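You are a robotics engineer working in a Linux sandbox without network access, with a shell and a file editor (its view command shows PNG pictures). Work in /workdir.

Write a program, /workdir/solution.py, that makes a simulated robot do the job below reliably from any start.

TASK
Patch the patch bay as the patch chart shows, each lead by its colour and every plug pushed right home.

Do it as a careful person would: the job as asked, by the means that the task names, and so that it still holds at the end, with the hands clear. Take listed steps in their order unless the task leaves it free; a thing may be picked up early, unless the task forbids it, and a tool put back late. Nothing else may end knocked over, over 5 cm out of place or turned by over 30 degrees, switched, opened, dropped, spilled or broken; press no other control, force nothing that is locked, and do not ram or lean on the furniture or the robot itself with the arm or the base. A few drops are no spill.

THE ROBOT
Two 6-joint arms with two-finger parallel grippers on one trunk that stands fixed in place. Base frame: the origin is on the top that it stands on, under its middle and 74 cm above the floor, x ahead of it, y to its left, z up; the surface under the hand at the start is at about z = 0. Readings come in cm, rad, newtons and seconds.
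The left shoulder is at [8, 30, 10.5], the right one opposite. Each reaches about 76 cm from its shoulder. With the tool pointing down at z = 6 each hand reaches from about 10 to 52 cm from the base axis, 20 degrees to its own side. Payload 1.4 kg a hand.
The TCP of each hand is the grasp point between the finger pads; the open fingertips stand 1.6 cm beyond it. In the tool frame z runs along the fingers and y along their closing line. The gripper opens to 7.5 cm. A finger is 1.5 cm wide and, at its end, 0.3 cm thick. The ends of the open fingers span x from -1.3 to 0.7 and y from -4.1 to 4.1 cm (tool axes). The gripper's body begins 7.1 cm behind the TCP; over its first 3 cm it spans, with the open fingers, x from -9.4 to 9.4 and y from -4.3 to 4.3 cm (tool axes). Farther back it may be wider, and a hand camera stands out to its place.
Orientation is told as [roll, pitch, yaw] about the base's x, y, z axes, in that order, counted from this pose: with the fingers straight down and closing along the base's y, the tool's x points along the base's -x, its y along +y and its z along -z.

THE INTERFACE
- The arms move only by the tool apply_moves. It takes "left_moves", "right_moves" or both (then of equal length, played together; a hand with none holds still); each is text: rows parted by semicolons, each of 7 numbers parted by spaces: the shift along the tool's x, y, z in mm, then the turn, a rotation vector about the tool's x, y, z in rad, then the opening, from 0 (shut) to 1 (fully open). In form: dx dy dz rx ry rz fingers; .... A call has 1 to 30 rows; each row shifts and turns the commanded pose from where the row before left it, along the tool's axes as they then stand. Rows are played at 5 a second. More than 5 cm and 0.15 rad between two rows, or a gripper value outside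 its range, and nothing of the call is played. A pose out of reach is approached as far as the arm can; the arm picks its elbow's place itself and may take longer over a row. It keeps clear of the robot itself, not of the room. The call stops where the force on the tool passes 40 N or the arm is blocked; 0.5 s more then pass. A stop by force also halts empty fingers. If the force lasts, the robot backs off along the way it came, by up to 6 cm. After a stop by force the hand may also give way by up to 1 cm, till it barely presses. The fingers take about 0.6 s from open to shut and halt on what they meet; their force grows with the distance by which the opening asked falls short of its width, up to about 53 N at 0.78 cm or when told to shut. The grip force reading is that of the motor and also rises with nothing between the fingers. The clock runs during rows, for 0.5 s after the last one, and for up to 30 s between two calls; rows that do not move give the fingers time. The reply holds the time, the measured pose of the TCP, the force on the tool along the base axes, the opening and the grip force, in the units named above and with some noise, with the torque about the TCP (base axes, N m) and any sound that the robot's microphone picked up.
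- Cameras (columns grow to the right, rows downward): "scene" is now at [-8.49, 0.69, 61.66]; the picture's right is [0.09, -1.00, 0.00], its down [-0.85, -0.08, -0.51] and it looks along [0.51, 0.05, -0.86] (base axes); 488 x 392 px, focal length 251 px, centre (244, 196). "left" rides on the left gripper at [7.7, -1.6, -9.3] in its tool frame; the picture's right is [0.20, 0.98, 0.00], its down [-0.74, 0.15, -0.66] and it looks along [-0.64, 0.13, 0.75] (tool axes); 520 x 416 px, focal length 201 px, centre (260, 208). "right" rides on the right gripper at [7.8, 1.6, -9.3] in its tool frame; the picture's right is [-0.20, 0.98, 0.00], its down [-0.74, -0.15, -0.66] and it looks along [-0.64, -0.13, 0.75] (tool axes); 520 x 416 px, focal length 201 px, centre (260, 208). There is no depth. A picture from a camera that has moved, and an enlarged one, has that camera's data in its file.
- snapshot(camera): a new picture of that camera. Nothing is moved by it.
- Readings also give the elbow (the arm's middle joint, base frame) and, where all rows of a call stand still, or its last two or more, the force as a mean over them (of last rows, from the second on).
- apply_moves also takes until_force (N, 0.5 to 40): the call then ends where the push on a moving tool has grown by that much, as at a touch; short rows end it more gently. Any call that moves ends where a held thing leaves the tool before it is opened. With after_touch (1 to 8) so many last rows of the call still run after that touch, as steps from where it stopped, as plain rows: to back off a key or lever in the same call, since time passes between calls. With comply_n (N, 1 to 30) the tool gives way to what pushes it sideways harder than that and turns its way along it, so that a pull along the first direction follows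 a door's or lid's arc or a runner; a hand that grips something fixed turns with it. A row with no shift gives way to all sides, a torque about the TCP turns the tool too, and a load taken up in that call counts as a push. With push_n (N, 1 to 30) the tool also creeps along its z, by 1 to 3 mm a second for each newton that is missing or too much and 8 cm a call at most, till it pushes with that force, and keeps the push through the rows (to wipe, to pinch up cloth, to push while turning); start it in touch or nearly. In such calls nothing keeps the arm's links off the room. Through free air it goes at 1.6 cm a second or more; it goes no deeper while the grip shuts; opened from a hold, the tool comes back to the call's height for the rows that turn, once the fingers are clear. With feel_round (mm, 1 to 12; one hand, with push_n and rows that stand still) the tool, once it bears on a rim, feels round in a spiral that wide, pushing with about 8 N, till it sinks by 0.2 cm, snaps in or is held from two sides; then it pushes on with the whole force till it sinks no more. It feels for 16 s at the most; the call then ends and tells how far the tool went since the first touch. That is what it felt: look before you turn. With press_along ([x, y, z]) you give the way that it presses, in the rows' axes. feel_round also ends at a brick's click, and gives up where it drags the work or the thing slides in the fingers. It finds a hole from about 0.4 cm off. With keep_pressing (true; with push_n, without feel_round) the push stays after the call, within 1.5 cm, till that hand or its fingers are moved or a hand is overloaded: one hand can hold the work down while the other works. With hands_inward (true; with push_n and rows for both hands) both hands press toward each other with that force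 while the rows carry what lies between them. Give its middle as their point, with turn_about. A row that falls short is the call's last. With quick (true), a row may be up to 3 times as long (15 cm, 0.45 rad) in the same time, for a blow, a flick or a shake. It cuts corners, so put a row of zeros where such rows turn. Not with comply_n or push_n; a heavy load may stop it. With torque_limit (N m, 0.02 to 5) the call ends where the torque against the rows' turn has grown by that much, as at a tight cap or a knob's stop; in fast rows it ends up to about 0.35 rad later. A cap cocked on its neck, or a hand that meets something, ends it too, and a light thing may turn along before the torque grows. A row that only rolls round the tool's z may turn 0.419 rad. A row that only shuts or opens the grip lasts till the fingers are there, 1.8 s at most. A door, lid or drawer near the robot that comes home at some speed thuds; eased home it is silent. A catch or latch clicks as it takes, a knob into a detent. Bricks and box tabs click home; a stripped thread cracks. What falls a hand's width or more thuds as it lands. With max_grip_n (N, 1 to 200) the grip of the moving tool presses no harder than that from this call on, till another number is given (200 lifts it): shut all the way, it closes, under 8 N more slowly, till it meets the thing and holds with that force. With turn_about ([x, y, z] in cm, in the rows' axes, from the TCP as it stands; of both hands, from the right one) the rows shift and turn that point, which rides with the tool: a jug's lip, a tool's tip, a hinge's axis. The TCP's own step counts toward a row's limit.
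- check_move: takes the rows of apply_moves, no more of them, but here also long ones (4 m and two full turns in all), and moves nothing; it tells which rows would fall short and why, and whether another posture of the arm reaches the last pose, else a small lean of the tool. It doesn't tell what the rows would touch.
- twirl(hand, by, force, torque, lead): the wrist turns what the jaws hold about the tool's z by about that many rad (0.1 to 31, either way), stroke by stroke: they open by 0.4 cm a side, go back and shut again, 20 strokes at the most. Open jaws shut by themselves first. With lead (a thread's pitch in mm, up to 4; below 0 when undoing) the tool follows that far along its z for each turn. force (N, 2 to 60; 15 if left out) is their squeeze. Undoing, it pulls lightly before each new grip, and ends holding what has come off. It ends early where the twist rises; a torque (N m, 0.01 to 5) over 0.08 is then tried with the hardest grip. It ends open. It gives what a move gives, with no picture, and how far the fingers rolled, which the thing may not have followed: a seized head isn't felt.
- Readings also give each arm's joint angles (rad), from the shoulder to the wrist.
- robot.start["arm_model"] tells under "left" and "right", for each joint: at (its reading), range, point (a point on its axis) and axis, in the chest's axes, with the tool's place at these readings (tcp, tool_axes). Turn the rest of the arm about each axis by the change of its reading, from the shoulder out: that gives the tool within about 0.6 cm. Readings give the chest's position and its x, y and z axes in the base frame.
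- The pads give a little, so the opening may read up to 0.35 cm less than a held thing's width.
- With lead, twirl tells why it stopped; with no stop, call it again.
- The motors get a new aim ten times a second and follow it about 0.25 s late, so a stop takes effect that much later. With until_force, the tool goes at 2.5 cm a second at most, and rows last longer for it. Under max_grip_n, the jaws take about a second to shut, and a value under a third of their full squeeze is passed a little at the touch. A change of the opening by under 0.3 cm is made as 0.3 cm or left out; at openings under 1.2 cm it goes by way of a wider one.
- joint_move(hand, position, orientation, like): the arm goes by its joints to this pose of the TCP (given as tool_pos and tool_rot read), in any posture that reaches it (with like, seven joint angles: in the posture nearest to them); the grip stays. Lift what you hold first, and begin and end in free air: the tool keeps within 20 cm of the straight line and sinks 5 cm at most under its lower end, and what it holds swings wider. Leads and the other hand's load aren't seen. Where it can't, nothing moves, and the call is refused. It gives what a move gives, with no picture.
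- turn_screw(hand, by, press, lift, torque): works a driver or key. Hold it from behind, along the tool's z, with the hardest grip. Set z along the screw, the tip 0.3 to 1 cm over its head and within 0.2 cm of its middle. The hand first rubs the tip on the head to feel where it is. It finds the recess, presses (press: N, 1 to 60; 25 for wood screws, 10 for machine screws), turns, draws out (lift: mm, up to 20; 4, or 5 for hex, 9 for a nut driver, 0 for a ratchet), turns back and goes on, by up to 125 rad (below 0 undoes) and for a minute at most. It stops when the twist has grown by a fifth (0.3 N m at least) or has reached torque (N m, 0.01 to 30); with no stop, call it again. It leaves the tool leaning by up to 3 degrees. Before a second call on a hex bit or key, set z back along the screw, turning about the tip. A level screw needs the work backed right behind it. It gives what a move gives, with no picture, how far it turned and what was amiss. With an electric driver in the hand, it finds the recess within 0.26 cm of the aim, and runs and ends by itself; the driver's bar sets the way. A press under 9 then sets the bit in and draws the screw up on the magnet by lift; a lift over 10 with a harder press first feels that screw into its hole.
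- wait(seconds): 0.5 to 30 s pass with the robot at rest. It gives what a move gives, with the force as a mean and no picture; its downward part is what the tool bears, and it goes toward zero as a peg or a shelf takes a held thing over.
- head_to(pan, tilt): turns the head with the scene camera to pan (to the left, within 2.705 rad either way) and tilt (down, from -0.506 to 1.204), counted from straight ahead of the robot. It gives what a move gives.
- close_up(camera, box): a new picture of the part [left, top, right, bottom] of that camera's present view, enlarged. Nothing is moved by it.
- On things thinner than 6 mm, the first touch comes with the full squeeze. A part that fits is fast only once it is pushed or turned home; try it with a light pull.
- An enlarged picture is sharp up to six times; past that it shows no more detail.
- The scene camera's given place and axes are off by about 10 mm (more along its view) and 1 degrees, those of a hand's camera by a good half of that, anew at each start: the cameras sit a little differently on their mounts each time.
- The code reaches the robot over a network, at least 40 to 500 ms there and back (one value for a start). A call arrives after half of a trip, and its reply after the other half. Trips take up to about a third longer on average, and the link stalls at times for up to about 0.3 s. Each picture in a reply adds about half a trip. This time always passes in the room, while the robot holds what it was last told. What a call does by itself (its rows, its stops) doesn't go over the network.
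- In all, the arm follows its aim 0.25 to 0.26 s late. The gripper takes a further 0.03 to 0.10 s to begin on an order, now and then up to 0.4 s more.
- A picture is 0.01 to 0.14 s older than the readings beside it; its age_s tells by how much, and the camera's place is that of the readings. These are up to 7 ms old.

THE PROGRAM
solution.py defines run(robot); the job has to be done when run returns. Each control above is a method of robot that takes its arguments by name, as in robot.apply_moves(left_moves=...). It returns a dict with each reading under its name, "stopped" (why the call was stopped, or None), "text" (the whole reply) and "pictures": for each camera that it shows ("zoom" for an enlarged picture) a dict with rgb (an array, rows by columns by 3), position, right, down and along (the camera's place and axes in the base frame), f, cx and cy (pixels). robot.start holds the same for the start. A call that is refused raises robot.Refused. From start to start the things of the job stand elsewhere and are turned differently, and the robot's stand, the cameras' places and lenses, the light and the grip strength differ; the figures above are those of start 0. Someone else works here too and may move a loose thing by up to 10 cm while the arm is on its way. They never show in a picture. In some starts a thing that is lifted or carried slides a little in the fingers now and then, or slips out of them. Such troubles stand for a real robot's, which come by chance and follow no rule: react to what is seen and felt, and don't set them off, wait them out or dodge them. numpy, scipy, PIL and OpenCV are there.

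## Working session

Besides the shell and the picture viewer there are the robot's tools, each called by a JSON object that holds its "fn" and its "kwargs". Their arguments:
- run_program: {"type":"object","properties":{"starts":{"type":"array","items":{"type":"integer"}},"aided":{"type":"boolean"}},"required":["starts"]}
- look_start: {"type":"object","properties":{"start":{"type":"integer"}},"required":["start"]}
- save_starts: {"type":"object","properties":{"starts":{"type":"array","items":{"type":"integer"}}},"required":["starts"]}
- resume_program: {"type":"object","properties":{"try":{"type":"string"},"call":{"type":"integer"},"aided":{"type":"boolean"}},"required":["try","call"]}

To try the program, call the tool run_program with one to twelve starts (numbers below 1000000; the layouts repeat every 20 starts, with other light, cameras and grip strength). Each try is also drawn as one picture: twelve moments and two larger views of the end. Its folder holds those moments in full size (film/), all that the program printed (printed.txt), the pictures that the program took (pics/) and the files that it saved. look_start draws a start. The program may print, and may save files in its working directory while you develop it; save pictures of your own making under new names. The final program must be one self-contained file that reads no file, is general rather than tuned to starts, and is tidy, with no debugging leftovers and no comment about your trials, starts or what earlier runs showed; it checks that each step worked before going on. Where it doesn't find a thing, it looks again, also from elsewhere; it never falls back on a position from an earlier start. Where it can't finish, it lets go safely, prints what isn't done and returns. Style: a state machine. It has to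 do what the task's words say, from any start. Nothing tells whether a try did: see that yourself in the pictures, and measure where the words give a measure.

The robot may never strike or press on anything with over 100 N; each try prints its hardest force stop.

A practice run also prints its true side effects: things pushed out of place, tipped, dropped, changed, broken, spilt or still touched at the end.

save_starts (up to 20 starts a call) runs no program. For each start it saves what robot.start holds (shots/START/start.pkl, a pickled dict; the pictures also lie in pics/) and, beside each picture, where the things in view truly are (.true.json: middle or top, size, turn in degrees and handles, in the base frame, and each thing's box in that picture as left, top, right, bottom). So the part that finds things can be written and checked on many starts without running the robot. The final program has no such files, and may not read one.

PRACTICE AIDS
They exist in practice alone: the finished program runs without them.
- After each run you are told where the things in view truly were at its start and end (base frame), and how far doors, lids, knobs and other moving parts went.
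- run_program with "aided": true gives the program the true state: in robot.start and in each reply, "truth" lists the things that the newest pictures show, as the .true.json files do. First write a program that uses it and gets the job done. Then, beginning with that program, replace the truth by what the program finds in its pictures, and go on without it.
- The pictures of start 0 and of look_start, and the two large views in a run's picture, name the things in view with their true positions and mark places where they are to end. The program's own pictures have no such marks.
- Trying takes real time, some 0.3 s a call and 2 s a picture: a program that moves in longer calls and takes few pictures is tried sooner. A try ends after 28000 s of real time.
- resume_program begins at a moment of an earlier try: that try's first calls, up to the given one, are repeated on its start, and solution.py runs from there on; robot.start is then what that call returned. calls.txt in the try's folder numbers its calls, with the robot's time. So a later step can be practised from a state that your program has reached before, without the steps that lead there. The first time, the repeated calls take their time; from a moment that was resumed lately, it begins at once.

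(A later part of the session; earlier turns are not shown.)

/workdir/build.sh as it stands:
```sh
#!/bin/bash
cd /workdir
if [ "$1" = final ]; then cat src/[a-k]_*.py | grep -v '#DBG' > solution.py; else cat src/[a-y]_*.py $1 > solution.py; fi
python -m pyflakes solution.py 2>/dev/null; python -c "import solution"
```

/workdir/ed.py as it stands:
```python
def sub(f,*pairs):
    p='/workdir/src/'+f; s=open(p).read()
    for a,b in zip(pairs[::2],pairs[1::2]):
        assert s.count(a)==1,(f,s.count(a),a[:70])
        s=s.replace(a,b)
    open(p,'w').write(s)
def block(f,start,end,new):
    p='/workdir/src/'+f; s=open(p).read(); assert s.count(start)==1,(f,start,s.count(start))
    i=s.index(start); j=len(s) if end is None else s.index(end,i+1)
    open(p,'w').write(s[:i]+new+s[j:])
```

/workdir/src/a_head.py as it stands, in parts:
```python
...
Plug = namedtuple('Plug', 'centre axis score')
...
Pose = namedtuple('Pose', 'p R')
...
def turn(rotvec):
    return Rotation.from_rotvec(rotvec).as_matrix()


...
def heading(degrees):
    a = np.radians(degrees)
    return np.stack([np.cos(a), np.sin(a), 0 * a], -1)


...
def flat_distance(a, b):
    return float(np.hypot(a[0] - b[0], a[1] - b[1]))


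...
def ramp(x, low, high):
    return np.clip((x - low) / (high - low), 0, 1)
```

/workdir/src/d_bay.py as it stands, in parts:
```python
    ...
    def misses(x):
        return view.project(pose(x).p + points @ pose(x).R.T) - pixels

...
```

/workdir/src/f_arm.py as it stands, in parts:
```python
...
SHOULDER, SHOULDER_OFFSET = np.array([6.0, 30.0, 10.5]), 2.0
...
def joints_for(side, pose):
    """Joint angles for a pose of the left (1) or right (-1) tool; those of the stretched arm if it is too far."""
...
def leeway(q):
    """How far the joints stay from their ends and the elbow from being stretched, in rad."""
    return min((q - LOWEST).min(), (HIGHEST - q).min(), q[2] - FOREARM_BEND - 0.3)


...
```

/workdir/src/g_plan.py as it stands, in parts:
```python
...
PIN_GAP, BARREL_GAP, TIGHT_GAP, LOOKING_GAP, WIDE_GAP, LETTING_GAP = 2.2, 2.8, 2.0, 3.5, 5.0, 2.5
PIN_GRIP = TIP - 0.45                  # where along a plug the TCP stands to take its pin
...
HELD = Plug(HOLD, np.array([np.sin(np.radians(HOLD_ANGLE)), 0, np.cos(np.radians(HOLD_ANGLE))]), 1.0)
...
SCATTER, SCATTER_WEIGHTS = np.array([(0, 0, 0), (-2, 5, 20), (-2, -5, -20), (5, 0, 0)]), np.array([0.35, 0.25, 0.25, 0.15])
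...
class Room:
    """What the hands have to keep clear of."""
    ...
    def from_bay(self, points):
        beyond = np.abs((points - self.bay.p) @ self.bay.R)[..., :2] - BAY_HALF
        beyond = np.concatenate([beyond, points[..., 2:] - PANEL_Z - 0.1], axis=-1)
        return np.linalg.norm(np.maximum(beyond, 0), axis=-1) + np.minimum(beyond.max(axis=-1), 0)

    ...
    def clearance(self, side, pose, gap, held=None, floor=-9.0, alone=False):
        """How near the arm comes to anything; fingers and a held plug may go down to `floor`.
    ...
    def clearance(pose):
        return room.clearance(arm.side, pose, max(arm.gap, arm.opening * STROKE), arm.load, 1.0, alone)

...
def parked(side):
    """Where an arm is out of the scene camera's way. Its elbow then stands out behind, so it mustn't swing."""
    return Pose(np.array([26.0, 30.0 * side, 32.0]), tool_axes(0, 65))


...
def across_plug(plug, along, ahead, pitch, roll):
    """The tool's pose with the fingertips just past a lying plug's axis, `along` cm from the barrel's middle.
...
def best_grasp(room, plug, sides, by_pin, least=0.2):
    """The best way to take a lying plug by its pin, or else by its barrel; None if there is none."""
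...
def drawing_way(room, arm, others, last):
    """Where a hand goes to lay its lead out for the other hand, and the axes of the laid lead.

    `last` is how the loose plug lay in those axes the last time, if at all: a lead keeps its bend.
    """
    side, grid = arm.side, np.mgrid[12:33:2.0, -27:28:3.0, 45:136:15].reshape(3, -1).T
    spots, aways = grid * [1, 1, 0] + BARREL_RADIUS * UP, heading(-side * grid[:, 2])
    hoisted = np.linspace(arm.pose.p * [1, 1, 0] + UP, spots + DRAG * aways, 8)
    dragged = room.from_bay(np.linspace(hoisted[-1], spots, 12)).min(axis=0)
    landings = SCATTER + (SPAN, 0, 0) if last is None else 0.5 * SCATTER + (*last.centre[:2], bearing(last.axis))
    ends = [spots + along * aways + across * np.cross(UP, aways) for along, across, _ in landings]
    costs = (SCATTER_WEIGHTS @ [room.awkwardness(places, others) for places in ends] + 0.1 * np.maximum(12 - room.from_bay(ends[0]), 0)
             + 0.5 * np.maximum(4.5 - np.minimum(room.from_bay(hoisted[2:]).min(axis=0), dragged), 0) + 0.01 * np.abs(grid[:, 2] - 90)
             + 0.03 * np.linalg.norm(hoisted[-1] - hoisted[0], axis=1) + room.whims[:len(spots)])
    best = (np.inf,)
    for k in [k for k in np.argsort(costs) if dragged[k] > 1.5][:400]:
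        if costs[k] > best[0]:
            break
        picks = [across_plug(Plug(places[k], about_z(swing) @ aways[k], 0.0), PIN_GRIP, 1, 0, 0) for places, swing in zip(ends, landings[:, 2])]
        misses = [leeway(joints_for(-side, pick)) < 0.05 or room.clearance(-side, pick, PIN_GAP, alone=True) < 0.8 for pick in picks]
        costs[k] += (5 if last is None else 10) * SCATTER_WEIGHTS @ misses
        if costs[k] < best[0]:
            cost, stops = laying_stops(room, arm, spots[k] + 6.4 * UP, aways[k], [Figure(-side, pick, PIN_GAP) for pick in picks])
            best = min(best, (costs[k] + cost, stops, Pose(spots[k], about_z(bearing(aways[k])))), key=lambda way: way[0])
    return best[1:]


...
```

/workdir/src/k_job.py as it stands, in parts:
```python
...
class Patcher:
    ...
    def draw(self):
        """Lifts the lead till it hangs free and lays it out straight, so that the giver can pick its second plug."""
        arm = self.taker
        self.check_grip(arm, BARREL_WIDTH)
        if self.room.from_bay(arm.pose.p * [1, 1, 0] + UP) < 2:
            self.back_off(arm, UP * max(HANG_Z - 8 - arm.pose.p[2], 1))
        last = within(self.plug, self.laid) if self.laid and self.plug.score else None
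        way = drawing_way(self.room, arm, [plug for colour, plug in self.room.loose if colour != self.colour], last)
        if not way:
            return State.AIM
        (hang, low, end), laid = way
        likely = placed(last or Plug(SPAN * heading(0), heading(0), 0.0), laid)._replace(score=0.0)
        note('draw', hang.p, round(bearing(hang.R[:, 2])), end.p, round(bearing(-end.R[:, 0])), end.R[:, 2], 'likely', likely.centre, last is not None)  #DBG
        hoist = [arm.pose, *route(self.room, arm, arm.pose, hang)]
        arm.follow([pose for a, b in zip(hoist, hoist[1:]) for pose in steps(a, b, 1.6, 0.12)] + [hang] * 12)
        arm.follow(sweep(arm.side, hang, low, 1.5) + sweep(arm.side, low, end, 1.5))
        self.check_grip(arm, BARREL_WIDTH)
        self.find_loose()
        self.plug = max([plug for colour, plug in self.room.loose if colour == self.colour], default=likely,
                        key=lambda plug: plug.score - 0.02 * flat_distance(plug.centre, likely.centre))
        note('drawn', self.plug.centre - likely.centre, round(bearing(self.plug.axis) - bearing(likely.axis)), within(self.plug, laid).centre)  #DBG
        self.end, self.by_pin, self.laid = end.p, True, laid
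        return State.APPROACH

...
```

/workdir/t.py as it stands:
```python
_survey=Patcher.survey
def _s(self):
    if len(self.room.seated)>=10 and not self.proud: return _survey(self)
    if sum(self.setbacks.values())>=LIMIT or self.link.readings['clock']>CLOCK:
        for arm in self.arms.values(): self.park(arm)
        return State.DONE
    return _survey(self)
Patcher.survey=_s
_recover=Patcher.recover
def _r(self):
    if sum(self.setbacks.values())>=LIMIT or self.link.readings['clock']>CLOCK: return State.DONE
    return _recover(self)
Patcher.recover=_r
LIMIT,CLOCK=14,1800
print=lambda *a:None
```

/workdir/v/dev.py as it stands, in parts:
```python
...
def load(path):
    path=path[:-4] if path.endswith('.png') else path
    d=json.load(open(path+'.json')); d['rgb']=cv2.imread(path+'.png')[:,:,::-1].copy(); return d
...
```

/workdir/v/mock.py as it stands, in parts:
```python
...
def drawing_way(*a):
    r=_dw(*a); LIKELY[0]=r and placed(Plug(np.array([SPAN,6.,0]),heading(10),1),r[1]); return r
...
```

```bash
cd /workdir && grep -E "^(draw|SETBACK|=====)" /tmp/mock15.log | grep -A3 -B1 "^draw " | head -70 | cut -c1-150
```

```text
===== DRAW green None 67.70
draw [12.72 -8.64 33.6 ] -85 [20.19 17.95  7.8 ] -15 [ 0.  0. -1.] likely [15.34  0.61  0.7 ] False
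drawn [ 5.8  -1.55  0.  ] 10 [18.  6.  0.]
===== APPROACH green None 81.60
SETBACK APPROACH the green plug lies where the right hand cannot take it
--
===== DRAW green None 83.40
draw [47.51  7.62 33.52] -55 [28.01 26.99  7.83] -40 [ 0.2  -0.17 -0.97] likely [44.97 18.51  0.7 ] True
drawn [-0.  0.  0.] 0 [18.  6.  0.]
===== APPROACH green None 99.70
SETBACK APPROACH the green plug lies where the right hand cannot take it
--
===== DRAW green None 101.50
draw [45.63  4.68 33.52] -70 [26.01 23.99  7.83] -40 [ 0.2  -0.17 -0.97] likely [42.97 15.51  0.7 ] True
drawn [0. 0. 0.] 0 [18.  6.  0.]
===== APPROACH green None 117.80
===== PICK green None 125.40
--
===== DRAW red (0 4) 284.40
draw [15.83 18.52 33.52] 70 [16.   -9.35  7.74] 90 [ 0.    0.71 -0.71] likely [16.   9.   0.7] False
drawn [-6.  0.  0.] 10 [18.  6.  0.]
===== APPROACH red (0 4) 298.70
===== PICK red (0 4) 303.80
--
===== DRAW yellow (0 0) 416.90
draw [14.61 -5.66 33.6 ] -70 [22.   21.35  7.74] -90 [ 0.   -0.71 -0.71] likely [17.34  3.61  0.7 ] False
drawn [ 5.8  -1.55  0.  ] 10 [18.  6.  0.]
===== APPROACH yellow (0 0) 432.50
SETBACK APPROACH the yellow plug lies where the right hand cannot take it
--
===== DRAW yellow (0 0) 434.30
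draw [49.51  4.62 33.52] -55 [30.01 23.99  7.83] -40 [ 0.2  -0.17 -0.97] likely [46.97 15.51  0.7 ] True
drawn [-0.  0.  0.] 0 [18.  6.  0.]
===== APPROACH yellow (0 0) 451.40
SETBACK APPROACH the yellow plug lies where the right hand cannot take it
--
===== DRAW yellow (0 0) 453.20
draw [43.57  7.53 33.6 ] -55 [24.01 26.99  7.83] -40 [ 0.2  -0.17 -0.97] likely [40.97 18.51  0.7 ] True
drawn [0. 0. 0.] 0 [18.  6.  0.]
===== APPROACH yellow (0 0) 469.50
SETBACK APPROACH the yellow plug lies where the right hand cannot take it
--
===== DRAW yellow (0 0) 471.30
draw [49.51  4.62 33.52] -55 [30.01 23.99  7.83] -40 [ 0.2  -0.17 -0.97] likely [46.97 15.51  0.7 ] True
drawn [0. 0. 0.] 0 [18.  6.  0.]
===== APPROACH yellow (0 0) 488.40
SETBACK APPROACH the yellow plug lies where the right hand cannot take it
--
===== DRAW yellow (0 0) 490.20
draw [49.51  4.62 33.52] -55 [30.01 23.99  7.83] -40 [ 0.2  -0.17 -0.97] likely [46.97 15.51  0.7 ] True
drawn [0. 0. 0.] 0 [18.  6.  0.]
===== APPROACH yellow (0 0) 506.50
SETBACK APPROACH the yellow plug lies where the right hand cannot take it
--
===== DRAW blue (0 0) 566.80
draw [15.83 18.52 33.52] 70 [16.   -9.35  7.74] 90 [ 0.    0.71 -0.71] likely [16.   9.   0.7] False
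drawn [-6.  0.  0.] 10 [18.  6.  0.]
===== APPROACH blue (0 0) 583.00
===== PICK blue (0 0) 588.30
--
===== DRAW white (1 0) 698.60
draw [15.83 18.52 33.52] 70 [16.   -9.35  7.74] 90 [ 0.    0.71 -0.71] likely [16.   9.   0.7] False
drawn [-6.  0.  0.] 10 [18.  6.  0.]
===== APPROACH white (1 0) 713.70
===== PICK white (1 0) 718.80
--
===== DRAW yellow (1 3) 816.00
draw [47.51  7.62 33.52] -55 [28.01 26.99  7.83] -40 [ 0.2  -0.17 -0.97] likely [40.73 14.27  0.7 ] False
drawn [4.24 4.24 0.  ] 10 [18.  6.  0.]
===== APPROACH yellow (1 3) 831.50
```

```bash
cd /workdir && cat > /tmp/e1.py <<'EOF'
from ed import *
sub('g_plan.py',"        if costs[k] < best[0]:\n            cost, stops","        if costs[k] < best[0] and not misses[0]:\n            cost, stops")
EOF
PYTHONPATH=. python /tmp/e1.py; (python v/t27.py "18,6" > /tmp/a.txt &) ; python v/t27.py "14,9" > /tmp/b.txt; sleep 10; cut -c1-130 /tmp/a.txt; echo; cut -c1-130 /tmp/b.txt
```

```text
0 1 bay [38.  0.] 0 hang [24.  4. 34.] 70 low 55 30 end [ 24. -24.   8.] 65 45 B [18. -6.] 13.5 [9.5 5.3 2.6] 0.7
0 -1 bay [38.  0.] 0 hang [ 16. -19.  34.] -70 low -55 30 end [16.  9.  8.] -65 15 B [22. -9.] 9.5 [2.7 1.1 2.4] 1.3
1 1 bay [39. -4.] -6 hang [24.  7. 34.] 70 low 55 30 end [ 24. -21.   8.] 65 45 B [18. -3.] 13.9 [11.   6.1  2.2] 0.6
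1 -1 bay [39. -4.] -6 hang [15. -6. 34.] -70 low -80 15 end [22. 21.  8.] -90 30 B [23.  2.] 9.3 [2.5 2.6 1.3] 1.2
2 1 bay [35. -1.] 9 hang [22.  7. 34.] 70 low 80 30 end [ 22. -21.   8.] 90 45 B [16. -3.] 12.1 [6.4 5.8 4.5] 0.2
2 -1 bay [35. -1.] 9 hang [ 14. -19.  34.] -70 low -80 30 end [14.  9.  8.] -15 15 B [20. -9.] 9.1 [2.8 1.3 2.2] 0.7
3 1 bay [38. -0.] 12 hang [24.  1. 34.] 70 low 55 30 end [ 24. -27.   8.] 65 45 B [18. -9.] 15.1 [6.5 3.4 2.8] 0.5
3 -1 bay [38. -0.] 12 hang [ 15. -18.  34.] -70 low -80 30 end [22.  9.  8.] -90 30 B [ 23. -10.] 10.3 [2.9 2.7 2.2] 0.8
4 1 bay [36. -5.] -9 hang [22.  7. 34.] 70 low 80 30 end [ 22. -21.   8.] 90 45 B [16. -3.] 13.1 [9.4 5.3 4. ] 0.4
4 -1 bay [36. -5.] -9 hang [ 14. -13.  34.] -85 low -55 30 end [14. 15.  8.] -15 0 B [20. -3.] 9.2 [4.  1.9 1.6] 1.0
5 1 bay [31. -1.] -3 hang [23. 15. 34.] 70 low 80 30 end [ 16. -12.   8.] 90 30 B [15.  7.] 10.0 [6.4 4.3 2. ] 0.4
5 -1 not enough values to unpack (expected 2, got 0)
6 1 bay [25. 10.] 15 hang [18. -3. 34.] 70 low 80 30 end [ 32. -27.   8.] 90 45 B [ 18. -14.] 10.4 [6.  6.6 4.5] 0.2
6 -1 bay [25. 10.] 15 hang [ 14. -19.  34.] -70 low -80 30 end [14.  9.  8.] -15 15 B [20. -9.] 4.6 [2.8 1.3 2.2] 0.6
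7 1 bay [39.  0.] -15 hang [24.  7. 34.] 70 low 55 30 end [ 24. -21.   8.] 65 45 B [18. -3.] 12.3 [11.2  3.9  2.2] 0.4
7 -1 bay [39.  0.] -15 hang [15. -6. 34.] -70 low -80 15 end [22. 21.  8.] -90 30 B [23.  2.] 8.6 [2.5 2.6 1.3] 1.1
8 1 bay [37.  1.] 9 hang [24.  1. 34.] 70 low 55 30 end [ 24. -27.   8.] 65 45 B [18. -9.] 13.8 [6.5 3.4 2.8] 0.4
8 -1 bay [37.  1.] 9 hang [ 16. -19.  34.] -70 low -55 30 end [16.  9.  8.] -65 15 B [22. -9.] 9.8 [2.7 1.1 2.4] 0.9
9 1 bay [29.  7.] 12 hang [21. -0. 34.] 70 low 80 30 end [ 28. -27.   8.] 90 45 B [ 18. -11.] 9.0 [5.6 4.7 4.5] 0.2
9 -1 bay [29.  7.] 12 hang [ 14. -19.  34.] -70 low -80 30 end [14.  9.  8.] -15 15 B [20. -9.] 5.9 [2.8 1.3 2.2] 0.8
10 1 bay [30.  1.] -6 hang [23. 15. 34.] 70 low 80 30 end [ 16. -12.   8.] 90 30 B [15.  7.] 9.3 [6.2 3.3 2. ] 0.2
10 -1 not enough values to unpack (expected 2, got 0)
11 1 bay [30.  0.] -18 hang [23. 18. 34.] 70 low 80 30 end [16. -9.  8.] 90 30 B [15. 10.] 10.9 [4.4 3.6 3. ] 0.2
11 -1 not enough values to unpack (expected 2, got 0)
12 1 bay [33.  3.] 6 hang [22.  7. 34.] 70 low 80 30 end [ 22. -21.   8.] 90 45 B [16. -3.] 11.0 [6.4 4.5 4.5] 0.2
12 -1 bay [33.  3.] 6 hang [ 14. -19.  34.] -70 low -80 30 end [14.  9.  8.] -15 15 B [20. -9.] 7.7 [2.8 1.3 2.2] 1.1
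13 1 bay [31. -0.] -3 hang [23. 15. 34.] 70 low 80 30 end [ 16. -12.   8.] 90 30 B [15.  7.] 9.5 [6.4 3.8 2. ] 0.3
13 -1 not enough values to unpack (expected 2, got 0)
14 1 bay [33. -1.] 15 hang [21. -0. 34.] 70 low 80 30 end [ 28. -27.   8.] 90 45 B [ 18. -11.] 10.9 [6.4 3.7 3.7] 0.2
14 -1 bay [33. -1.] 15 hang [ 14. -19.  34.] -70 low -80 30 end [14.  9.  8.] -15 15 B [20. -9.] 8.0 [2.8 1.3 2.2] 0.5
15 1 bay [29. -6.] -6 hang [23. 18. 34.] 70 low 80 30 end [16. -9.  8.] 90 30 B [15. 10.] 8.6 [4.4 2.6 2.8] 0.1
15 -1 not enough values to unpack (expected 2, got 0)
16 1 bay [31. -3.] 0 hang [23. 18. 34.] 70 low 80 30 end [16. -9.  8.] 90 30 B [15. 10.] 9.7 [4.4 4.2 3.8] 0.4
16 -1 not enough values to unpack (expected 2, got 0)
17 1 bay [29.  2.] 6 hang [18. 19. 34.] 70 low 80 30 end [18. -9.  8.] 90 45 B [12.  9.] 9.0 [2.2 2.5 2.7] 0.2
17 -1 not enough values to unpack (expected 2, got 0)
18 1 bay [34.  2.] 15 hang [21. -0. 34.] 70 low 80 30 end [ 28. -27.   8.] 90 45 B [ 18. -11.] 12.2 [6.4 4.9 4.5] 0.3
18 -1 bay [34.  2.] 15 hang [ 16. -19.  34.] -70 low -55 30 end [16.  9.  8.] -65 15 B [22. -9.] 7.3 [2.7 1.1 2.4] 0.6
19 1 bay [36. -1.] 12 hang [24.  1. 34.] 70 low 55 30 end [ 24. -27.   8.] 65 45 B [18. -9.] 12.6 [6.5 3.4 2.8] 0.1
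19 -1 bay [36. -1.] 12 hang [ 16. -19.  34.] -70 low -55 30 end [16.  9.  8.] -65 15 B [22. -9.] 8.7 [2.7 1.1 2.4] 0.8

0 1 bay [38.  0.] 0 hang [27.  6. 34.] 70 low 80 30 end [ 20. -21.   8.] 90 45 B [15. -5.] 16.6 [9.7 7.2 2.8] 0.9
0 -1 bay [38.  0.] 0 hang [ 14. -19.  34.] -70 low -80 30 end [14.  9.  8.] -15 15 B [23. -5.] 8.5 [2.8 1.3 2.2] 1.3
1 1 bay [39. -4.] -6 hang [29. 12. 34.] 70 low 80 30 end [ 22. -15.   8.] 90 45 B [17.  1.] 15.4 [10.7  5.7  4.5] 0.9
1 -1 bay [39. -4.] -6 hang [ 19. -15.  34.] -70 low -80 30 end [12. 12.  8.] -90 0 B [24.  1.] 8.0 [5.9 3.4 2.5] 1.3
2 1 bay [35. -1.] 9 hang [24. 19. 34.] 70 low 80 30 end [24. -9.  8.] 90 45 B [15.  5.] 11.8 [3.8 2.1 2.3] 0.4
2 -1 bay [35. -1.] 9 hang [ 14. -19.  34.] -70 low -80 30 end [14.  9.  8.] -15 15 B [23. -5.] 5.5 [2.8 1.3 2.2] 1.3
3 1 bay [38. -0.] 12 hang [27.  3. 34.] 70 low 80 30 end [ 20. -24.   8.] 90 45 B [15. -8.] 17.9 [6.5 6.6 1.8] 1.2
3 -1 bay [38. -0.] 12 hang [ 12. -18.  34.] -85 low -80 30 end [26.  6.  8.] -90 45 B [ 27. -11.] 6.9 [2.9 2.9 3.1] 1.3
4 1 bay [36. -5.] -9 hang [27. 18. 34.] 70 low 80 30 end [20. -9.  8.] 90 45 B [15.  7.] 15.7 [5.3 5.6 4.5] 0.4
4 -1 bay [36. -5.] -9 hang [ 14. -13.  34.] -85 low -55 30 end [14. 15.  8.] -15 0 B [23.  1.] 6.8 [4.  1.9 1.6] 1.5
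5 1 bay [31. -1.] -3 hang [23. 18. 34.] 70 low 80 30 end [16. -9.  8.] 90 45 B [11.  7.] 13.9 [4.4 4.4 2.4] 0.2
5 -1 not enough values to unpack (expected 2, got 0)
6 1 bay [25. 10.] 15 hang [46. -3. 34.] 70 low 80 30 end [ 32. -27.   8.] 90 45 B [ 31. -10.] 7.5 [7.9 8.  4.5] 0.2
6 -1 not enough values to unpack (expected 2, got 0)
7 1 bay [39.  0.] -15 hang [29.  9. 34.] 70 low 80 30 end [ 22. -18.   8.] 90 45 B [17. -2.] 13.6 [11.   3.5  3.5] 0.8
7 -1 bay [39.  0.] -15 hang [ 14. -13.  34.] -85 low -55 30 end [14. 15.  8.] -15 0 B [23.  1.] 8.5 [4.  1.9 1.6] 1.3
8 1 bay [37.  1.] 9 hang [24. 19. 34.] 70 low 80 30 end [24. -9.  8.] 90 45 B [15.  5.] 14.6 [3.8 4.6 4.5] 0.9
8 -1 bay [37.  1.] 9 hang [ 14. -19.  34.] -70 low -80 30 end [14.  9.  8.] -15 15 B [23. -5.] 8.2 [2.8 1.3 2.2] 1.1
9 1 bay [29.  7.] 12 hang [16.  3. 34.] 70 low 80 30 end [ 30. -21.   8.] 90 0 B [ 15. -13.] 12.0 [3.3 2.1 3. ] 0.2
9 -1 not enough values to unpack (expected 2, got 0)
10 1 bay [30.  1.] -6 hang [23. 18. 34.] 70 low 80 30 end [16. -9.  8.] 90 45 B [11.  7.] 13.2 [4.4 3.6 2.4] 0.1
10 -1 not enough values to unpack (expected 2, got 0)
11 1 bay [30.  0.] -18 hang [23. 18. 34.] 70 low 80 30 end [16. -9.  8.] 90 45 B [11.  7.] 13.7 [4.4 3.6 2.4] 0.1
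11 -1 not enough values to unpack (expected 2, got 0)
12 1 bay [33.  3.] 6 hang [22.  7. 34.] 70 low 80 30 end [ 22. -21.   8.] 90 45 B [13. -7.] 14.4 [6.4 4.5 4.5] 0.3
12 -1 not enough values to unpack (expected 2, got 0)
13 1 bay [31. -0.] -3 hang [23. 18. 34.] 70 low 80 30 end [16. -9.  8.] 90 45 B [11.  7.] 13.4 [4.4 3.9 2.4] 0.1
13 -1 not enough values to unpack (expected 2, got 0)
14 1 bay [33. -1.] 15 hang [21.  3. 34.] 70 low 80 30 end [ 28. -24.   8.] 65 0 B [ 16. -13.] 13.1 [6.4 2.9 2.8] 0.3
14 -1 bay [33. -1.] 15 hang [ 14. -19.  34.] -70 low -80 30 end [14.  9.  8.] -15 15 B [23. -5.] 4.0 [2.8 1.3 2.2] 1.1
15 1 bay [29. -6.] -6 hang [23. 18. 34.] 70 low 80 30 end [16. -9.  8.] 90 45 B [11.  7.] 12.2 [4.4 2.6 2.4] 0.1
15 -1 not enough values to unpack (expected 2, got 0)
16 1 bay [31. -3.] 0 hang [23. 18. 34.] 70 low 80 30 end [16. -9.  8.] 90 45 B [11.  7.] 13.6 [4.4 4.2 2.4] 0.2
16 -1 not enough values to unpack (expected 2, got 0)
17 1 not enough values to unpack (expected 2, got 0)
17 -1 not enough values to unpack (expected 2, got 0)
18 1 bay [34.  2.] 15 hang [23.  3. 34.] 70 low 80 30 end [ 30. -24.   8.] 65 0 B [ 18. -13.] 12.4 [6.5 2.3 2.2] 0.2
18 -1 bay [34.  2.] 15 hang [ 14. -19.  34.] -70 low -80 30 end [14.  9.  8.] -15 15 B [23. -5.] 5.3 [2.8 1.3 2.2] 1.2
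19 1 bay [36. -1.] 12 hang [23.  3. 34.] 70 low 80 30 end [ 30. -24.   8.] 65 0 B [ 18. -13.] 13.7 [6.5 3.5 3.1] 0.7
19 -1 bay [36. -1.] 12 hang [ 14. -19.  34.] -70 low -80 30 end [14.  9.  8.] -15 15 B [23. -5.] 6.9 [2.8 1.3 2.2] 1.4
```

```bash
cd /workdir && cat > /tmp/e1.py <<'EOF'
from ed import *
sub('g_plan.py',"for k in [k for k in np.argsort(costs) if dragged[k] > 1.5][:400]:",
"for k in [k for k in np.argsort(costs) if dragged[k] > 1.5 and flat_distance(ends[0][k], SHOULDER * [1, -side, 1]) < 48]:")
EOF
PYTHONPATH=. python /tmp/e1.py; (python v/t27.py "18,6" > /tmp/a.txt &) ; python v/t27.py "14,9" > /tmp/b.txt; sleep 10; grep -e " -1 " /tmp/a.txt | cut -c1-130; echo; grep -e " -1 "  /tmp/b.txt | cut -c1-130
```

```text
0 -1 bay [38.  0.] 0 hang [ 16. -19.  34.] -70 low -55 30 end [16.  9.  8.] -65 15 B [22. -9.] 9.5 [2.7 1.1 2.4] 1.3
1 -1 bay [39. -4.] -6 hang [15. -6. 34.] -70 low -80 15 end [22. 21.  8.] -90 30 B [23.  2.] 9.3 [2.5 2.6 1.3] 1.2
2 -1 bay [35. -1.] 9 hang [ 14. -19.  34.] -70 low -80 30 end [14.  9.  8.] -15 15 B [20. -9.] 9.1 [2.8 1.3 2.2] 0.8
3 -1 bay [38. -0.] 12 hang [ 15. -18.  34.] -70 low -80 30 end [22.  9.  8.] -90 30 B [ 23. -10.] 10.3 [2.9 2.7 2.2] 0.9
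4 -1 bay [36. -5.] -9 hang [ 14. -13.  34.] -85 low -55 30 end [14. 15.  8.] -15 0 B [20. -3.] 9.2 [4.  1.9 1.6] 1.0
5 -1 not enough values to unpack (expected 2, got 0)
6 -1 bay [25. 10.] 15 hang [ 14. -19.  34.] -70 low -80 30 end [14.  9.  8.] -15 15 B [20. -9.] 4.6 [2.8 1.3 2.2] 0.7
7 -1 bay [39.  0.] -15 hang [15. -6. 34.] -70 low -80 15 end [22. 21.  8.] -90 30 B [23.  2.] 8.6 [2.5 2.6 1.3] 1.2
8 -1 bay [37.  1.] 9 hang [ 16. -19.  34.] -70 low -55 30 end [16.  9.  8.] -65 15 B [22. -9.] 9.8 [2.7 1.1 2.4] 1.0
9 -1 bay [29.  7.] 12 hang [ 14. -19.  34.] -70 low -80 30 end [14.  9.  8.] -15 15 B [20. -9.] 5.9 [2.8 1.3 2.2] 0.9
10 -1 not enough values to unpack (expected 2, got 0)
11 -1 not enough values to unpack (expected 2, got 0)
12 -1 bay [33.  3.] 6 hang [ 14. -19.  34.] -70 low -80 30 end [14.  9.  8.] -15 15 B [20. -9.] 7.7 [2.8 1.3 2.2] 1.3
13 -1 not enough values to unpack (expected 2, got 0)
14 -1 bay [33. -1.] 15 hang [ 14. -19.  34.] -70 low -80 30 end [14.  9.  8.] -15 15 B [20. -9.] 8.0 [2.8 1.3 2.2] 0.6
15 -1 not enough values to unpack (expected 2, got 0)
16 -1 not enough values to unpack (expected 2, got 0)
17 -1 not enough values to unpack (expected 2, got 0)
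18 -1 bay [34.  2.] 15 hang [ 16. -19.  34.] -70 low -55 30 end [16.  9.  8.] -65 15 B [22. -9.] 7.3 [2.7 1.1 2.4] 0.7
19 -1 bay [36. -1.] 12 hang [ 16. -19.  34.] -70 low -55 30 end [16.  9.  8.] -65 15 B [22. -9.] 8.7 [2.7 1.1 2.4] 0.9

0 -1 bay [38.  0.] 0 hang [ 14. -19.  34.] -70 low -80 30 end [14.  9.  8.] -15 15 B [23. -5.] 8.5 [2.8 1.3 2.2] 1.3
1 -1 bay [39. -4.] -6 hang [ 19. -15.  34.] -70 low -80 30 end [12. 12.  8.] -90 0 B [24.  1.] 8.0 [5.9 3.4 2.5] 1.3
2 -1 bay [35. -1.] 9 hang [ 14. -19.  34.] -70 low -80 30 end [14.  9.  8.] -15 15 B [23. -5.] 5.5 [2.8 1.3 2.2] 1.6
3 -1 bay [38. -0.] 12 hang [ 12. -18.  34.] -85 low -80 30 end [26.  6.  8.] -90 45 B [ 27. -11.] 6.9 [2.9 2.9 3.1] 1.4
4 -1 bay [36. -5.] -9 hang [ 14. -13.  34.] -85 low -55 30 end [14. 15.  8.] -15 0 B [23.  1.] 6.8 [4.  1.9 1.6] 1.7
5 -1 not enough values to unpack (expected 2, got 0)
6 -1 not enough values to unpack (expected 2, got 0)
7 -1 bay [39.  0.] -15 hang [ 14. -13.  34.] -85 low -55 30 end [14. 15.  8.] -15 0 B [23.  1.] 8.5 [4.  1.9 1.6] 1.4
8 -1 bay [37.  1.] 9 hang [ 14. -19.  34.] -70 low -80 30 end [14.  9.  8.] -15 15 B [23. -5.] 8.2 [2.8 1.3 2.2] 1.3
9 -1 not enough values to unpack (expected 2, got 0)
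10 -1 not enough values to unpack (expected 2, got 0)
11 -1 not enough values to unpack (expected 2, got 0)
12 -1 not enough values to unpack (expected 2, got 0)
13 -1 not enough values to unpack (expected 2, got 0)
14 -1 bay [33. -1.] 15 hang [ 14. -19.  34.] -70 low -80 30 end [14.  9.  8.] -15 15 B [23. -5.] 4.0 [2.8 1.3 2.2] 1.5
15 -1 not enough values to unpack (expected 2, got 0)
16 -1 not enough values to unpack (expected 2, got 0)
17 -1 not enough values to unpack (expected 2, got 0)
18 -1 bay [34.  2.] 15 hang [ 14. -19.  34.] -70 low -80 30 end [14.  9.  8.] -15 15 B [23. -5.] 5.3 [2.8 1.3 2.2] 1.6
19 -1 bay [36. -1.] 12 hang [ 14. -19.  34.] -70 low -80 30 end [14.  9.  8.] -15 15 B [23. -5.] 6.9 [2.8 1.3 2.2] 1.8
```

```bash
cd /workdir && cat > v/t40.py <<'EOF'
exec(open('/workdir/v/dev.py').read())
class A: pass
n=int(sys.argv[1]); side=int(sys.argv[2]); bay=Pose(*pickle.load(open('/workdir/v/bay%d.pkl'%n,'rb')))
T=A(); T.side=-side; G=A(); G.side=side; G.pose=parked(side); G.gap=T.gap=1.3; G.load=None; T.load=HELD; T.pose=parked(-side)
room=Room({side:G,-side:T}); room.edges=[(42,0),(-60,0)]; room.board=Pose(np.array([57.,0,13.5]),turn([0,.45,0])); room.bay=bay
for sw in (-30,0,30):
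  print('swing',sw,'   y=',list(range(-21,22,3)))
  for x in range(26,4,-2):
    row=''
    for y in range(-21,22,3):
        p=Plug(np.array([x,y,0.7]),heading(side*90+sw),1)
        g=best_grasp(room,p,[side],True,0.0); pick=across_plug(p,PIN_GRIP,1,0,0)
        ok=leeway(joints_for(side,pick))>=0.05 and room.clearance(side,pick,PIN_GAP,alone=True)>=0.8
        row+=' #' if room.from_bay(p.centre)<0.7 else ' O' if ok else ' o' if g else ' b' if best_grasp(room,p,[side],False) else ' .'
    print('%2d'%x,row)
EOF
python v/t40.py 5 -1
```

```text
swing -30    y= [-21, -18, -15, -12, -9, -6, -3, 0, 3, 6, 9, 12, 15, 18, 21]
26  O O # # # # # # # # # # b b b
24  O O # # # # # # # o o o o o b
22  o O o o o o o o o o o o O o o
20  o o o O O O O O O O O O O O o
18  o o o O O O O O O O O O O O o
16  . b o O O O O O O O O O O O o
14  . b o O O O O O O o o o O o .
12  b b o o O O o o o o o o o o .
10  . b b o O o o b o o o o o . .
 8  . b b o o o . . b b b . o . .
 6  . b b o o . . . . . . . . . .
swing 0    y= [-21, -18, -15, -12, -9, -6, -3, 0, 3, 6, 9, 12, 15, 18, 21]
26  O O # # # # # # # # # # b o o
24  O O # # # # # # # . b b b b o
22  O O o o o o o o o o o o o o o
20  O O O O O O O O O O O O O O o
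18  o O O O O O O O O O O O O O b
16  o o O O O O O O O O O O O O b
14  b o o o O O O O O O O O O o .
12  . b o o O O O o o O O O O o .
10  . b o o O o o o o o O O o . .
 8  . b b o O o . . . b o o o . .
 6  . b b o o . . . . . o o o . .
swing 30    y= [-21, -18, -15, -12, -9, -6, -3, 0, 3, 6, 9, 12, 15, 18, 21]
26  O o # # # # # # # # # # b b o
24  O O # # # # # # # . . b b o o
22  O O o b b b b b b b b b b o o
20  O O o o o o o o o o o o o O o
18  o O O O O O O O O O O O O O o
16  o o O O O O O O O O O O O O o
14  . o O O O O O O O O O O O o .
12  . b o O O O O o O O O O O o .
10  . b o O O O o o o o O O O . .
 8  . . o O O o . . . o o O o . .
 6  . . b o o . . . . . o O o . .
```

```bash
cd /workdir && cat > /tmp/e1.py <<'EOF'
from ed import *
sub('g_plan.py',"""        misses = [leeway(joints_for(-side, pick)) < 0.05 or room.clearance(-side, pick, PIN_GAP, alone=True) < 0.8 for pick in picks]
        costs[k] += (5 if last is None else 10) * SCATTER_WEIGHTS @ misses
        if costs[k] < best[0] and not misses[0]:""","""        eases = np.array([min(12 * leeway(joints_for(-side, pick)), room.clearance(-side, pick, PIN_GAP, alone=True)) for pick in picks])
        costs[k] += (6 if last is None else 12) * SCATTER_WEIGHTS @ ramp(eases, 1.2, -1.2)
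        if costs[k] < best[0] and eases[0] > -0.6:""")
EOF
PYTHONPATH=. python /tmp/e1.py; (python v/t27.py "18,6" > /tmp/a.txt &) ; python v/t27.py "18,-7" > /tmp/b.txt; sleep 10; grep -e " -1 " /tmp/a.txt | cut -c1-130; echo; grep -v -e " -1 "  /tmp/b.txt | cut -c1-130
```

```text
0 -1 bay [38.  0.] 0 hang [ 16. -19.  34.] -70 low -55 30 end [16.  9.  8.] -65 15 B [22. -9.] 9.5 [2.7 1.1 2.4] 1.3
1 -1 bay [39. -4.] -6 hang [15. -6. 34.] -70 low -80 15 end [22. 21.  8.] -90 30 B [23.  2.] 9.3 [2.5 2.6 1.3] 1.2
2 -1 bay [35. -1.] 9 hang [ 14. -19.  34.] -70 low -80 30 end [14.  9.  8.] -15 15 B [20. -9.] 9.1 [2.8 1.3 2.2] 0.8
3 -1 bay [38. -0.] 12 hang [ 15. -18.  34.] -70 low -80 30 end [22.  9.  8.] -90 30 B [ 23. -10.] 10.3 [2.9 2.7 2.2] 1.0
4 -1 bay [36. -5.] -9 hang [ 14. -13.  34.] -85 low -55 30 end [14. 15.  8.] -15 0 B [20. -3.] 9.2 [4.  1.9 1.6] 1.2
5 -1 bay [31. -1.] -3 hang [ 14. -13.  34.] -85 low -55 30 end [14. 15.  8.] -15 0 B [20. -3.] 4.4 [4.  1.9 1.6] 1.8
6 -1 bay [25. 10.] 15 hang [ 14. -19.  34.] -70 low -80 30 end [14.  9.  8.] -15 15 B [20. -9.] 4.6 [2.8 1.3 2.2] 0.8
7 -1 bay [39.  0.] -15 hang [15. -6. 34.] -70 low -80 15 end [22. 21.  8.] -90 30 B [23.  2.] 8.6 [2.5 2.6 1.3] 1.1
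8 -1 bay [37.  1.] 9 hang [ 16. -19.  34.] -70 low -55 30 end [16.  9.  8.] -65 15 B [22. -9.] 9.8 [2.7 1.1 2.4] 0.9
9 -1 bay [29.  7.] 12 hang [ 14. -19.  34.] -70 low -80 30 end [14.  9.  8.] -15 15 B [20. -9.] 5.9 [2.8 1.3 2.2] 0.9
10 -1 not enough values to unpack (expected 2, got 0)
11 -1 not enough values to unpack (expected 2, got 0)
12 -1 bay [33.  3.] 6 hang [ 14. -19.  34.] -70 low -80 30 end [14.  9.  8.] -15 15 B [20. -9.] 7.7 [2.8 1.3 2.2] 0.8
13 -1 bay [31. -0.] -3 hang [ 14. -13.  34.] -85 low -55 30 end [14. 15.  8.] -15 0 B [20. -3.] 3.9 [4.  1.9 1.6] 1.7
14 -1 bay [33. -1.] 15 hang [ 14. -19.  34.] -70 low -80 30 end [14.  9.  8.] -15 15 B [20. -9.] 8.0 [2.8 1.3 2.2] 0.5
15 -1 not enough values to unpack (expected 2, got 0)
16 -1 bay [31. -3.] 0 hang [ 14. -19.  34.] -70 low -80 30 end [14.  9.  8.] -15 15 B [20. -9.] 4.5 [2.8 1.3 2.2] 1.4
17 -1 not enough values to unpack (expected 2, got 0)
18 -1 bay [34.  2.] 15 hang [ 14. -19.  34.] -70 low -80 30 end [14.  9.  8.] -15 15 B [20. -9.] 9.2 [2.8 1.3 2.2] 0.6
19 -1 bay [36. -1.] 12 hang [ 16. -19.  34.] -70 low -55 30 end [16.  9.  8.] -65 15 B [22. -9.] 8.7 [2.7 1.1 2.4] 0.7

0 1 bay [38.  0.] 0 hang [14. 13. 34.] 85 low 55 30 end [ 14. -15.   8.] 15 45 B [21.  3.] 10.5 [4.  2.  2.6] 0.2
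1 1 bay [39. -4.] -6 hang [14. 15. 34.] 85 low 55 30 end [ 14. -12.   8.] 40 30 B [21.  6.] 11.9 [4.1 1.8 2.1] 0.2
2 1 bay [35. -1.] 9 hang [12. 10. 34.] 85 low 30 15 end [ 12. -18.   8.] 40 15 B [19.  0.] 8.6 [1.7 0.9 1.8] 0.5
3 1 bay [38. -0.] 12 hang [10. -8. 34.] 85 low 80 30 end [ 30. -27.   8.] 90 45 B [22. -9.] 11.1 [2.1 2.8 4.5] 0.6
4 1 bay [36. -5.] -9 hang [14. 15. 34.] 85 low 55 30 end [ 14. -12.   8.] 40 30 B [21.  6.] 9.6 [4.1 1.8 2.1] 0.2
5 1 bay [31. -1.] -3 hang [12. 10. 34.] 85 low 30 15 end [ 12. -18.   8.] 40 15 B [19.  0.] 5.5 [1.7 0.9 1.8] 0.7
6 1 bay [25. 10.] 15 hang [10. -8. 34.] 85 low 80 30 end [ 30. -27.   8.] 90 45 B [22. -9.] 4.3 [2.1 2.8 4.5] 0.5
7 1 bay [39.  0.] -15 hang [14. 15. 34.] 85 low 55 30 end [ 14. -12.   8.] 40 30 B [21.  6.] 11.7 [4.1 1.8 2.1] 0.1
8 1 bay [37.  1.] 9 hang [10. -8. 34.] 85 low 80 30 end [ 30. -27.   8.] 90 45 B [22. -9.] 9.7 [2.1 2.8 4.5] 0.5
9 1 bay [29.  7.] 12 hang [12. 10. 34.] 85 low 30 15 end [ 12. -18.   8.] 40 15 B [19.  0.] 5.0 [1.9 0.9 1.8] 0.6
10 1 bay [30.  1.] -6 hang [12. 10. 34.] 85 low 30 15 end [ 12. -18.   8.] 40 15 B [19.  0.] 4.5 [1.7 0.9 1.8] 0.8
11 1 bay [30.  0.] -18 hang [14. 19. 34.] 70 low 80 30 end [14. -9.  8.] 15 30 B [21.  9.] 4.8 [2.8 1.3 2.4] 0.7
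12 1 bay [33.  3.] 6 hang [12. 10. 34.] 85 low 30 15 end [ 12. -18.   8.] 40 15 B [19.  0.] 7.7 [1.7 0.9 1.8] 0.5
13 1 bay [31. -0.] -3 hang [12. 10. 34.] 85 low 30 15 end [ 12. -18.   8.] 40 15 B [19.  0.] 5.0 [1.7 0.9 1.8] 0.7
14 1 bay [33. -1.] 15 hang [12. 10. 34.] 85 low 30 15 end [ 12. -18.   8.] 40 15 B [19.  0.] 6.6 [1.7 0.9 1.8] 0.5
15 1 bay [29. -6.] -6 hang [12. 10. 34.] 85 low 30 15 end [ 12. -18.   8.] 40 15 B [19.  0.] 3.5 [2.1 0.9 1.8] 1.3
16 1 bay [31. -3.] 0 hang [12. 10. 34.] 85 low 30 15 end [ 12. -18.   8.] 40 15 B [19.  0.] 5.5 [1.7 0.9 1.8] 0.7
17 1 bay [29.  2.] 6 hang [12. 10. 34.] 85 low 30 15 end [ 12. -18.   8.] 40 15 B [19.  0.] 3.0 [2.1 0.9 1.8] 1.2
18 1 bay [34.  2.] 15 hang [10. -8. 34.] 85 low 80 30 end [ 30. -27.   8.] 90 45 B [22. -9.] 7.2 [2.1 2.8 4.5] 0.5
19 1 bay [36. -1.] 12 hang [10. -8. 34.] 85 low 80 30 end [ 30. -27.   8.] 90 45 B [22. -9.] 8.6 [2.1 2.8 4.5] 0.5
```

```bash
cd /workdir && cat > /tmp/e1.py <<'EOF'
from ed import *
sub('k_job.py',"""        way = drawing_way(self.room, arm, [plug for colour, plug in self.room.loose if colour != self.colour], last)
        if not way:""","""        others = [plug for colour, plug in self.room.loose if colour != self.colour]
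        way = drawing_way(self.room, arm, others, last) or drawing_way(self.room, arm, others, None)
        if not way:""")
EOF
PYTHONPATH=. python /tmp/e1.py; python v/mock.py "[15]" 0.05; ./build.sh t.py
```

```text
15 1251 76s All leads are patched. [('APPROACH: the yellow plug lies where the right hand cannot t', 11), ('APPROACH: the green plug lies where the right hand cannot ta', 10), ('TAKE: a move was cut short: the force', 1)]
Counter({'APPROACH': 36, 'DRAW': 24, 'RECOVER': 22, 'PICK': 15, 'OFFER': 15, 'TAKE': 15, 'SURVEY': 13, 'AIM': 10, 'ENTER': 10, 'PRESS': 10, 'RELEASE': 10, 'SET_UP': 1, 'FREE': 1, 'SHIFT': 1})
wall Counter()
[[ 3.71  3.77  6.38 10.25 10.65]
 [17.61 17.71 18.73 20.95 21.17]]
```

{"fn": "run_program", "kwargs": {"starts": [81,84,85,86]}}

```text
start 81: the program ran to its end; ended at 1282 s after 792 calls; force stops 1, the hardest at 40 N; side effects: none; picture: runs/039_start81/film.png
truly, at the start (base frame, cm): red lead middle [49.3, 16.9, 0.3]; red plug middle [38.4, 20.9, 0.7], turned -99.0 degrees; red plug middle [37.7, 16.5, 0.7], turned -99.0 degrees; blue lead middle [35.7, 20.7, 0.3]; blue plug middle [24.4, 23.4, 0.7], turned -92.0 degrees; blue plug middle [24.3, 19.0, 0.7], turned -92.0 degrees; yellow lead middle [44.9, -23.4, 0.3]; yellow plug middle [34.0, -21.5, 0.7], turned -69.0 degrees; yellow plug middle [35.5, -25.6, 0.7], turned -69.0 degrees; green lead middle [39.1, -36.0, 0.3]; green plug middle [28.8, -30.7, 0.7], turned -106.0 degrees; green plug middle [27.6, -34.9, 0.7], turned -106.0 degrees; white lead middle [51.6, 33.1, 0.3]; white plug middle [40.1, 34.3, 0.7], turned -85.0 degrees; white plug middle [40.5, 29.9, 0.7], turned -85.0 degrees; tailpiece middle [43.1, -44.0, 0.7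], turned -90.0 degrees
truly, at the end (base frame, cm): red lead middle [39.2, -0.1, 8.7]; red plug middle [35.3, -0.9, 6.4], turned 104.0 degrees; red plug middle [41.2, 6.4, 6.4], turned -70.0 degrees; blue lead middle [38.9, 6.2, 8.9]; blue plug middle [40.7, 2.5, 6.7], turned 108.0 degrees; blue plug middle [36.2, 7.1, 6.4], turned -162.0 degrees; yellow lead middle [40.6, -9.0, 10.2]; yellow plug middle [40.2, -1.5, 6.4], turned -113.0 degrees; yellow plug middle [34.3, -8.8, 6.4], turned -119.0 degrees; green lead middle [36.9, -4.5, 9.7]; green plug middle [39.3, -9.5, 6.4], turned -141.0 degrees; green plug middle [35.7, 3.1, 6.4], turned 55.0 degrees; white lead middle [41.0, -9.3, 9.5]; white plug middle [38.7, -13.4, 6.4], turned 104.0 degrees; white plug middle [34.8, -4.9, 6.4], turned -50.0 degrees; guitar bridge middle [30.5, -44.0, 0.7], turned -90.0 degrees

start 84: the program ran to its end; ended at 1174 s after 687 calls; force stops 0; side effects: none; picture: runs/039_start84/film.png
truly, at the start (base frame, cm): red lead middle [51.0, 15.5, 4.2]; red plug middle [42.3, 20.6, 0.7], turned -103.0 degrees; red plug middle [40.5, 14.9, 0.7], turned -93.0 degrees; blue lead middle [32.4, 17.4, 0.5]; blue plug middle [20.9, 17.7, 0.7], turned -83.0 degrees; blue plug middle [21.2, 14.8, 0.7], turned -86.0 degrees; yellow lead middle [28.1, -18.5, 0.3]; yellow plug middle [17.0, -21.9, 0.7], turned -62.0 degrees; yellow plug middle [19.1, -25.8, 0.7], turned -62.0 degrees; green lead middle [34.5, -36.9, 0.3]; green plug middle [23.4, -33.6, 0.7], turned -96.0 degrees; green plug middle [22.9, -37.9, 0.7], turned -96.0 degrees; white lead middle [33.1, 22.5, 0.3]; white plug middle [23.7, 29.3, 0.7], turned -115.0 degrees; white plug middle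 [21.8, 25.4, 0.7], turned -114.0 degrees; tailpiece middle [43.1, -44.0, 0.7], turned -90.0 degrees
truly, at the end (base frame, cm): red lead middle [40.0, -1.8, 9.0]; red plug middle [33.0, -4.8, 6.4], turned 117.0 degrees; red plug middle [37.8, 3.3, 6.4], turned -160.0 degrees; blue lead middle [38.8, 5.9, 12.3]; blue plug middle [32.8, 3.2, 6.4], turned 12.0 degrees; blue plug middle [37.9, -0.7, 6.4], turned 115.0 degrees; yellow lead middle [39.4, -10.1, 8.5]; yellow plug middle [38.0, -4.7, 6.4], turned 11.0 degrees; yellow plug middle [33.2, -12.8, 6.4], turned 23.0 degrees; green lead middle [35.8, -8.9, 10.5]; green plug middle [32.9, -0.8, 6.4], turned 90.0 degrees; green plug middle [38.2, -12.7, 6.4], turned 147.0 degrees; white lead middle [40.2, -9.5, 10.2]; white plug middle [38.3, -16.7, 6.4], turned 120.0 degrees; white plug middle [33.1, -8.8, 6.4], turned -170.0 degrees; guitar bridge middle [30.5, -44.0, 0.7], turned -90.0 degrees

start 85: the program ran to its end; ended at 984 s after 687 calls; force stops 0; side effects: none; picture: runs/039_start85/film.png
truly, at the start (base frame, cm): red lead middle [28.5, 12.4, 0.3]; red plug middle [17.9, 17.3, 0.7], turned -104.0 degrees; red plug middle [16.9, 12.9, 0.8], turned -105.0 degrees; blue lead middle [42.8, 20.2, 0.4]; blue plug middle [33.4, 27.0, 0.7], turned -115.0 degrees; blue plug middle [31.5, 23.0, 0.7], turned -115.0 degrees; yellow lead middle [24.8, -18.7, 0.3]; yellow plug middle [13.2, -19.9, 0.7], turned -73.0 degrees; yellow plug middle [14.5, -24.1, 0.7], turned -73.0 degrees; green lead middle [27.8, -32.6, 0.3]; green plug middle [16.2, -31.9, 0.7], turned -83.0 degrees; white lead middle [34.0, 28.0, 0.3]; white plug middle [24.4, 34.5, 0.7], turned -113.0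 degrees; white plug middle [22.7, 30.4, 0.7], turned -113.0 degrees; tailpiece middle [38.1, -44.0, 0.7], turned -90.0 degrees; guitar bridge middle [25.5, -44.0, 0.7], turned -90.0 degrees
truly, at the end (base frame, cm): red lead middle [32.2, 6.6, 9.6]; red plug middle [28.0, 0.2, 6.4], turned 130.0 degrees; red plug middle [33.2, 8.1, 6.4], turned 143.0 degrees; blue lead middle [31.0, 8.5, 9.8]; blue plug middle [33.0, 4.1, 6.4], turned 116.0 degrees; blue plug middle [28.1, 8.2, 6.4], turned -159.0 degrees; yellow lead middle [32.2, -3.7, 9.9]; yellow plug middle [33.0, 0.1, 6.4], turned 25.0 degrees; yellow plug middle [27.7, -7.8, 6.4], turned 76.0 degrees; green lead middle [32.6, -2.3, 9.1]; green plug middle [32.7, -7.9, 6.4], turned -24.0 degrees; green plug middle [28.0, 4.2, 6.4], turned 38.0 degrees; white lead middle [29.5, -9.1, 8.5]; white plug middle [32.6, -12.0, 6.4], turned 124.0 degrees; white plug middle [27.9, -3.8, 6.4], turned -157.0 degrees; guitar bridge middle [25.5, -44.0, 0.7], turned -90.0 degrees

start 86: the program ran to its end; ended at 850 s after 619 calls; force stops 1, the hardest at 44 N; side effects: pb white b is still touched; picture: runs/039_start86/film.png
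truly, at the start (base frame, cm): red lead middle [39.4, 30.5, 0.4]; red plug middle [28.3, 33.1, 0.7], turned -94.0 degrees; red plug middle [27.7, 28.8, 0.7], turned -92.0 degrees; blue lead middle [40.5, 35.7, 0.5]; blue plug middle [30.5, 41.9, 0.7], turned -111.0 degrees; blue plug middle [29.1, 37.7, 0.7], turned -110.0 degrees; yellow lead middle [32.0, -6.7, 0.3]; yellow plug middle [20.5, -8.4, 0.7], turned -71.0 degrees; yellow plug middle [21.9, -12.5, 0.7], turned -71.0 degrees; green lead middle [38.7, -24.8, 0.3]; green plug middle [28.5, -19.7, 0.7], turned -110.0 degrees; green plug middle [27.0, -23.8, 0.7], turned -110.0 degrees; white lead middle [33.1, 44.9, 0.3]; white plug middle [22.7, 50.2, 0.7], turned -106.0 degrees; tailpiece middle [38.1, -29.0, 0.7], turned -90.0 degrees; pickup ring middle [37.7, -35.3, 0.5], turned -90.0 degrees
truly, at the end (base frame, cm): red lead middle [36.0, 16.2, 0.6]; red plug middle [28.5, 24.3, 0.7], turned 27.0 degrees; red plug middle [29.4, 25.8, 0.7], turned 45.0 degrees; blue lead middle [30.3, 12.4, 4.6]; blue plug middle [23.0, 15.2, 6.5], turned 175.0 degrees; blue plug middle [34.6, 11.8, 1.6], turned -89.0 degrees; yellow lead middle [28.9, 6.4, 9.5]; green lead middle [27.3, 11.5, 9.0]; white lead middle [23.9, -4.0, 14.7]; white plug middle [30.4, 13.5, 10.9], turned 162.0 degrees; white plug middle [16.2, -12.8, 10.7], turned 174.0 degrees; patch bay middle [24.5, 10.4, 3.0], turned -75.0 degrees; tailpiece middle [38.1, -29.0, 0.7], turned -90.0 degrees; pickup ring middle [37.7, -35.3, 0.5], turned -90.0 degrees; pickup middle [36.2, -43.3, 1.4], turned -93.0 degrees; patch chart middle [56.2, 10.3, 13.3], turned -91.0 degrees
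```

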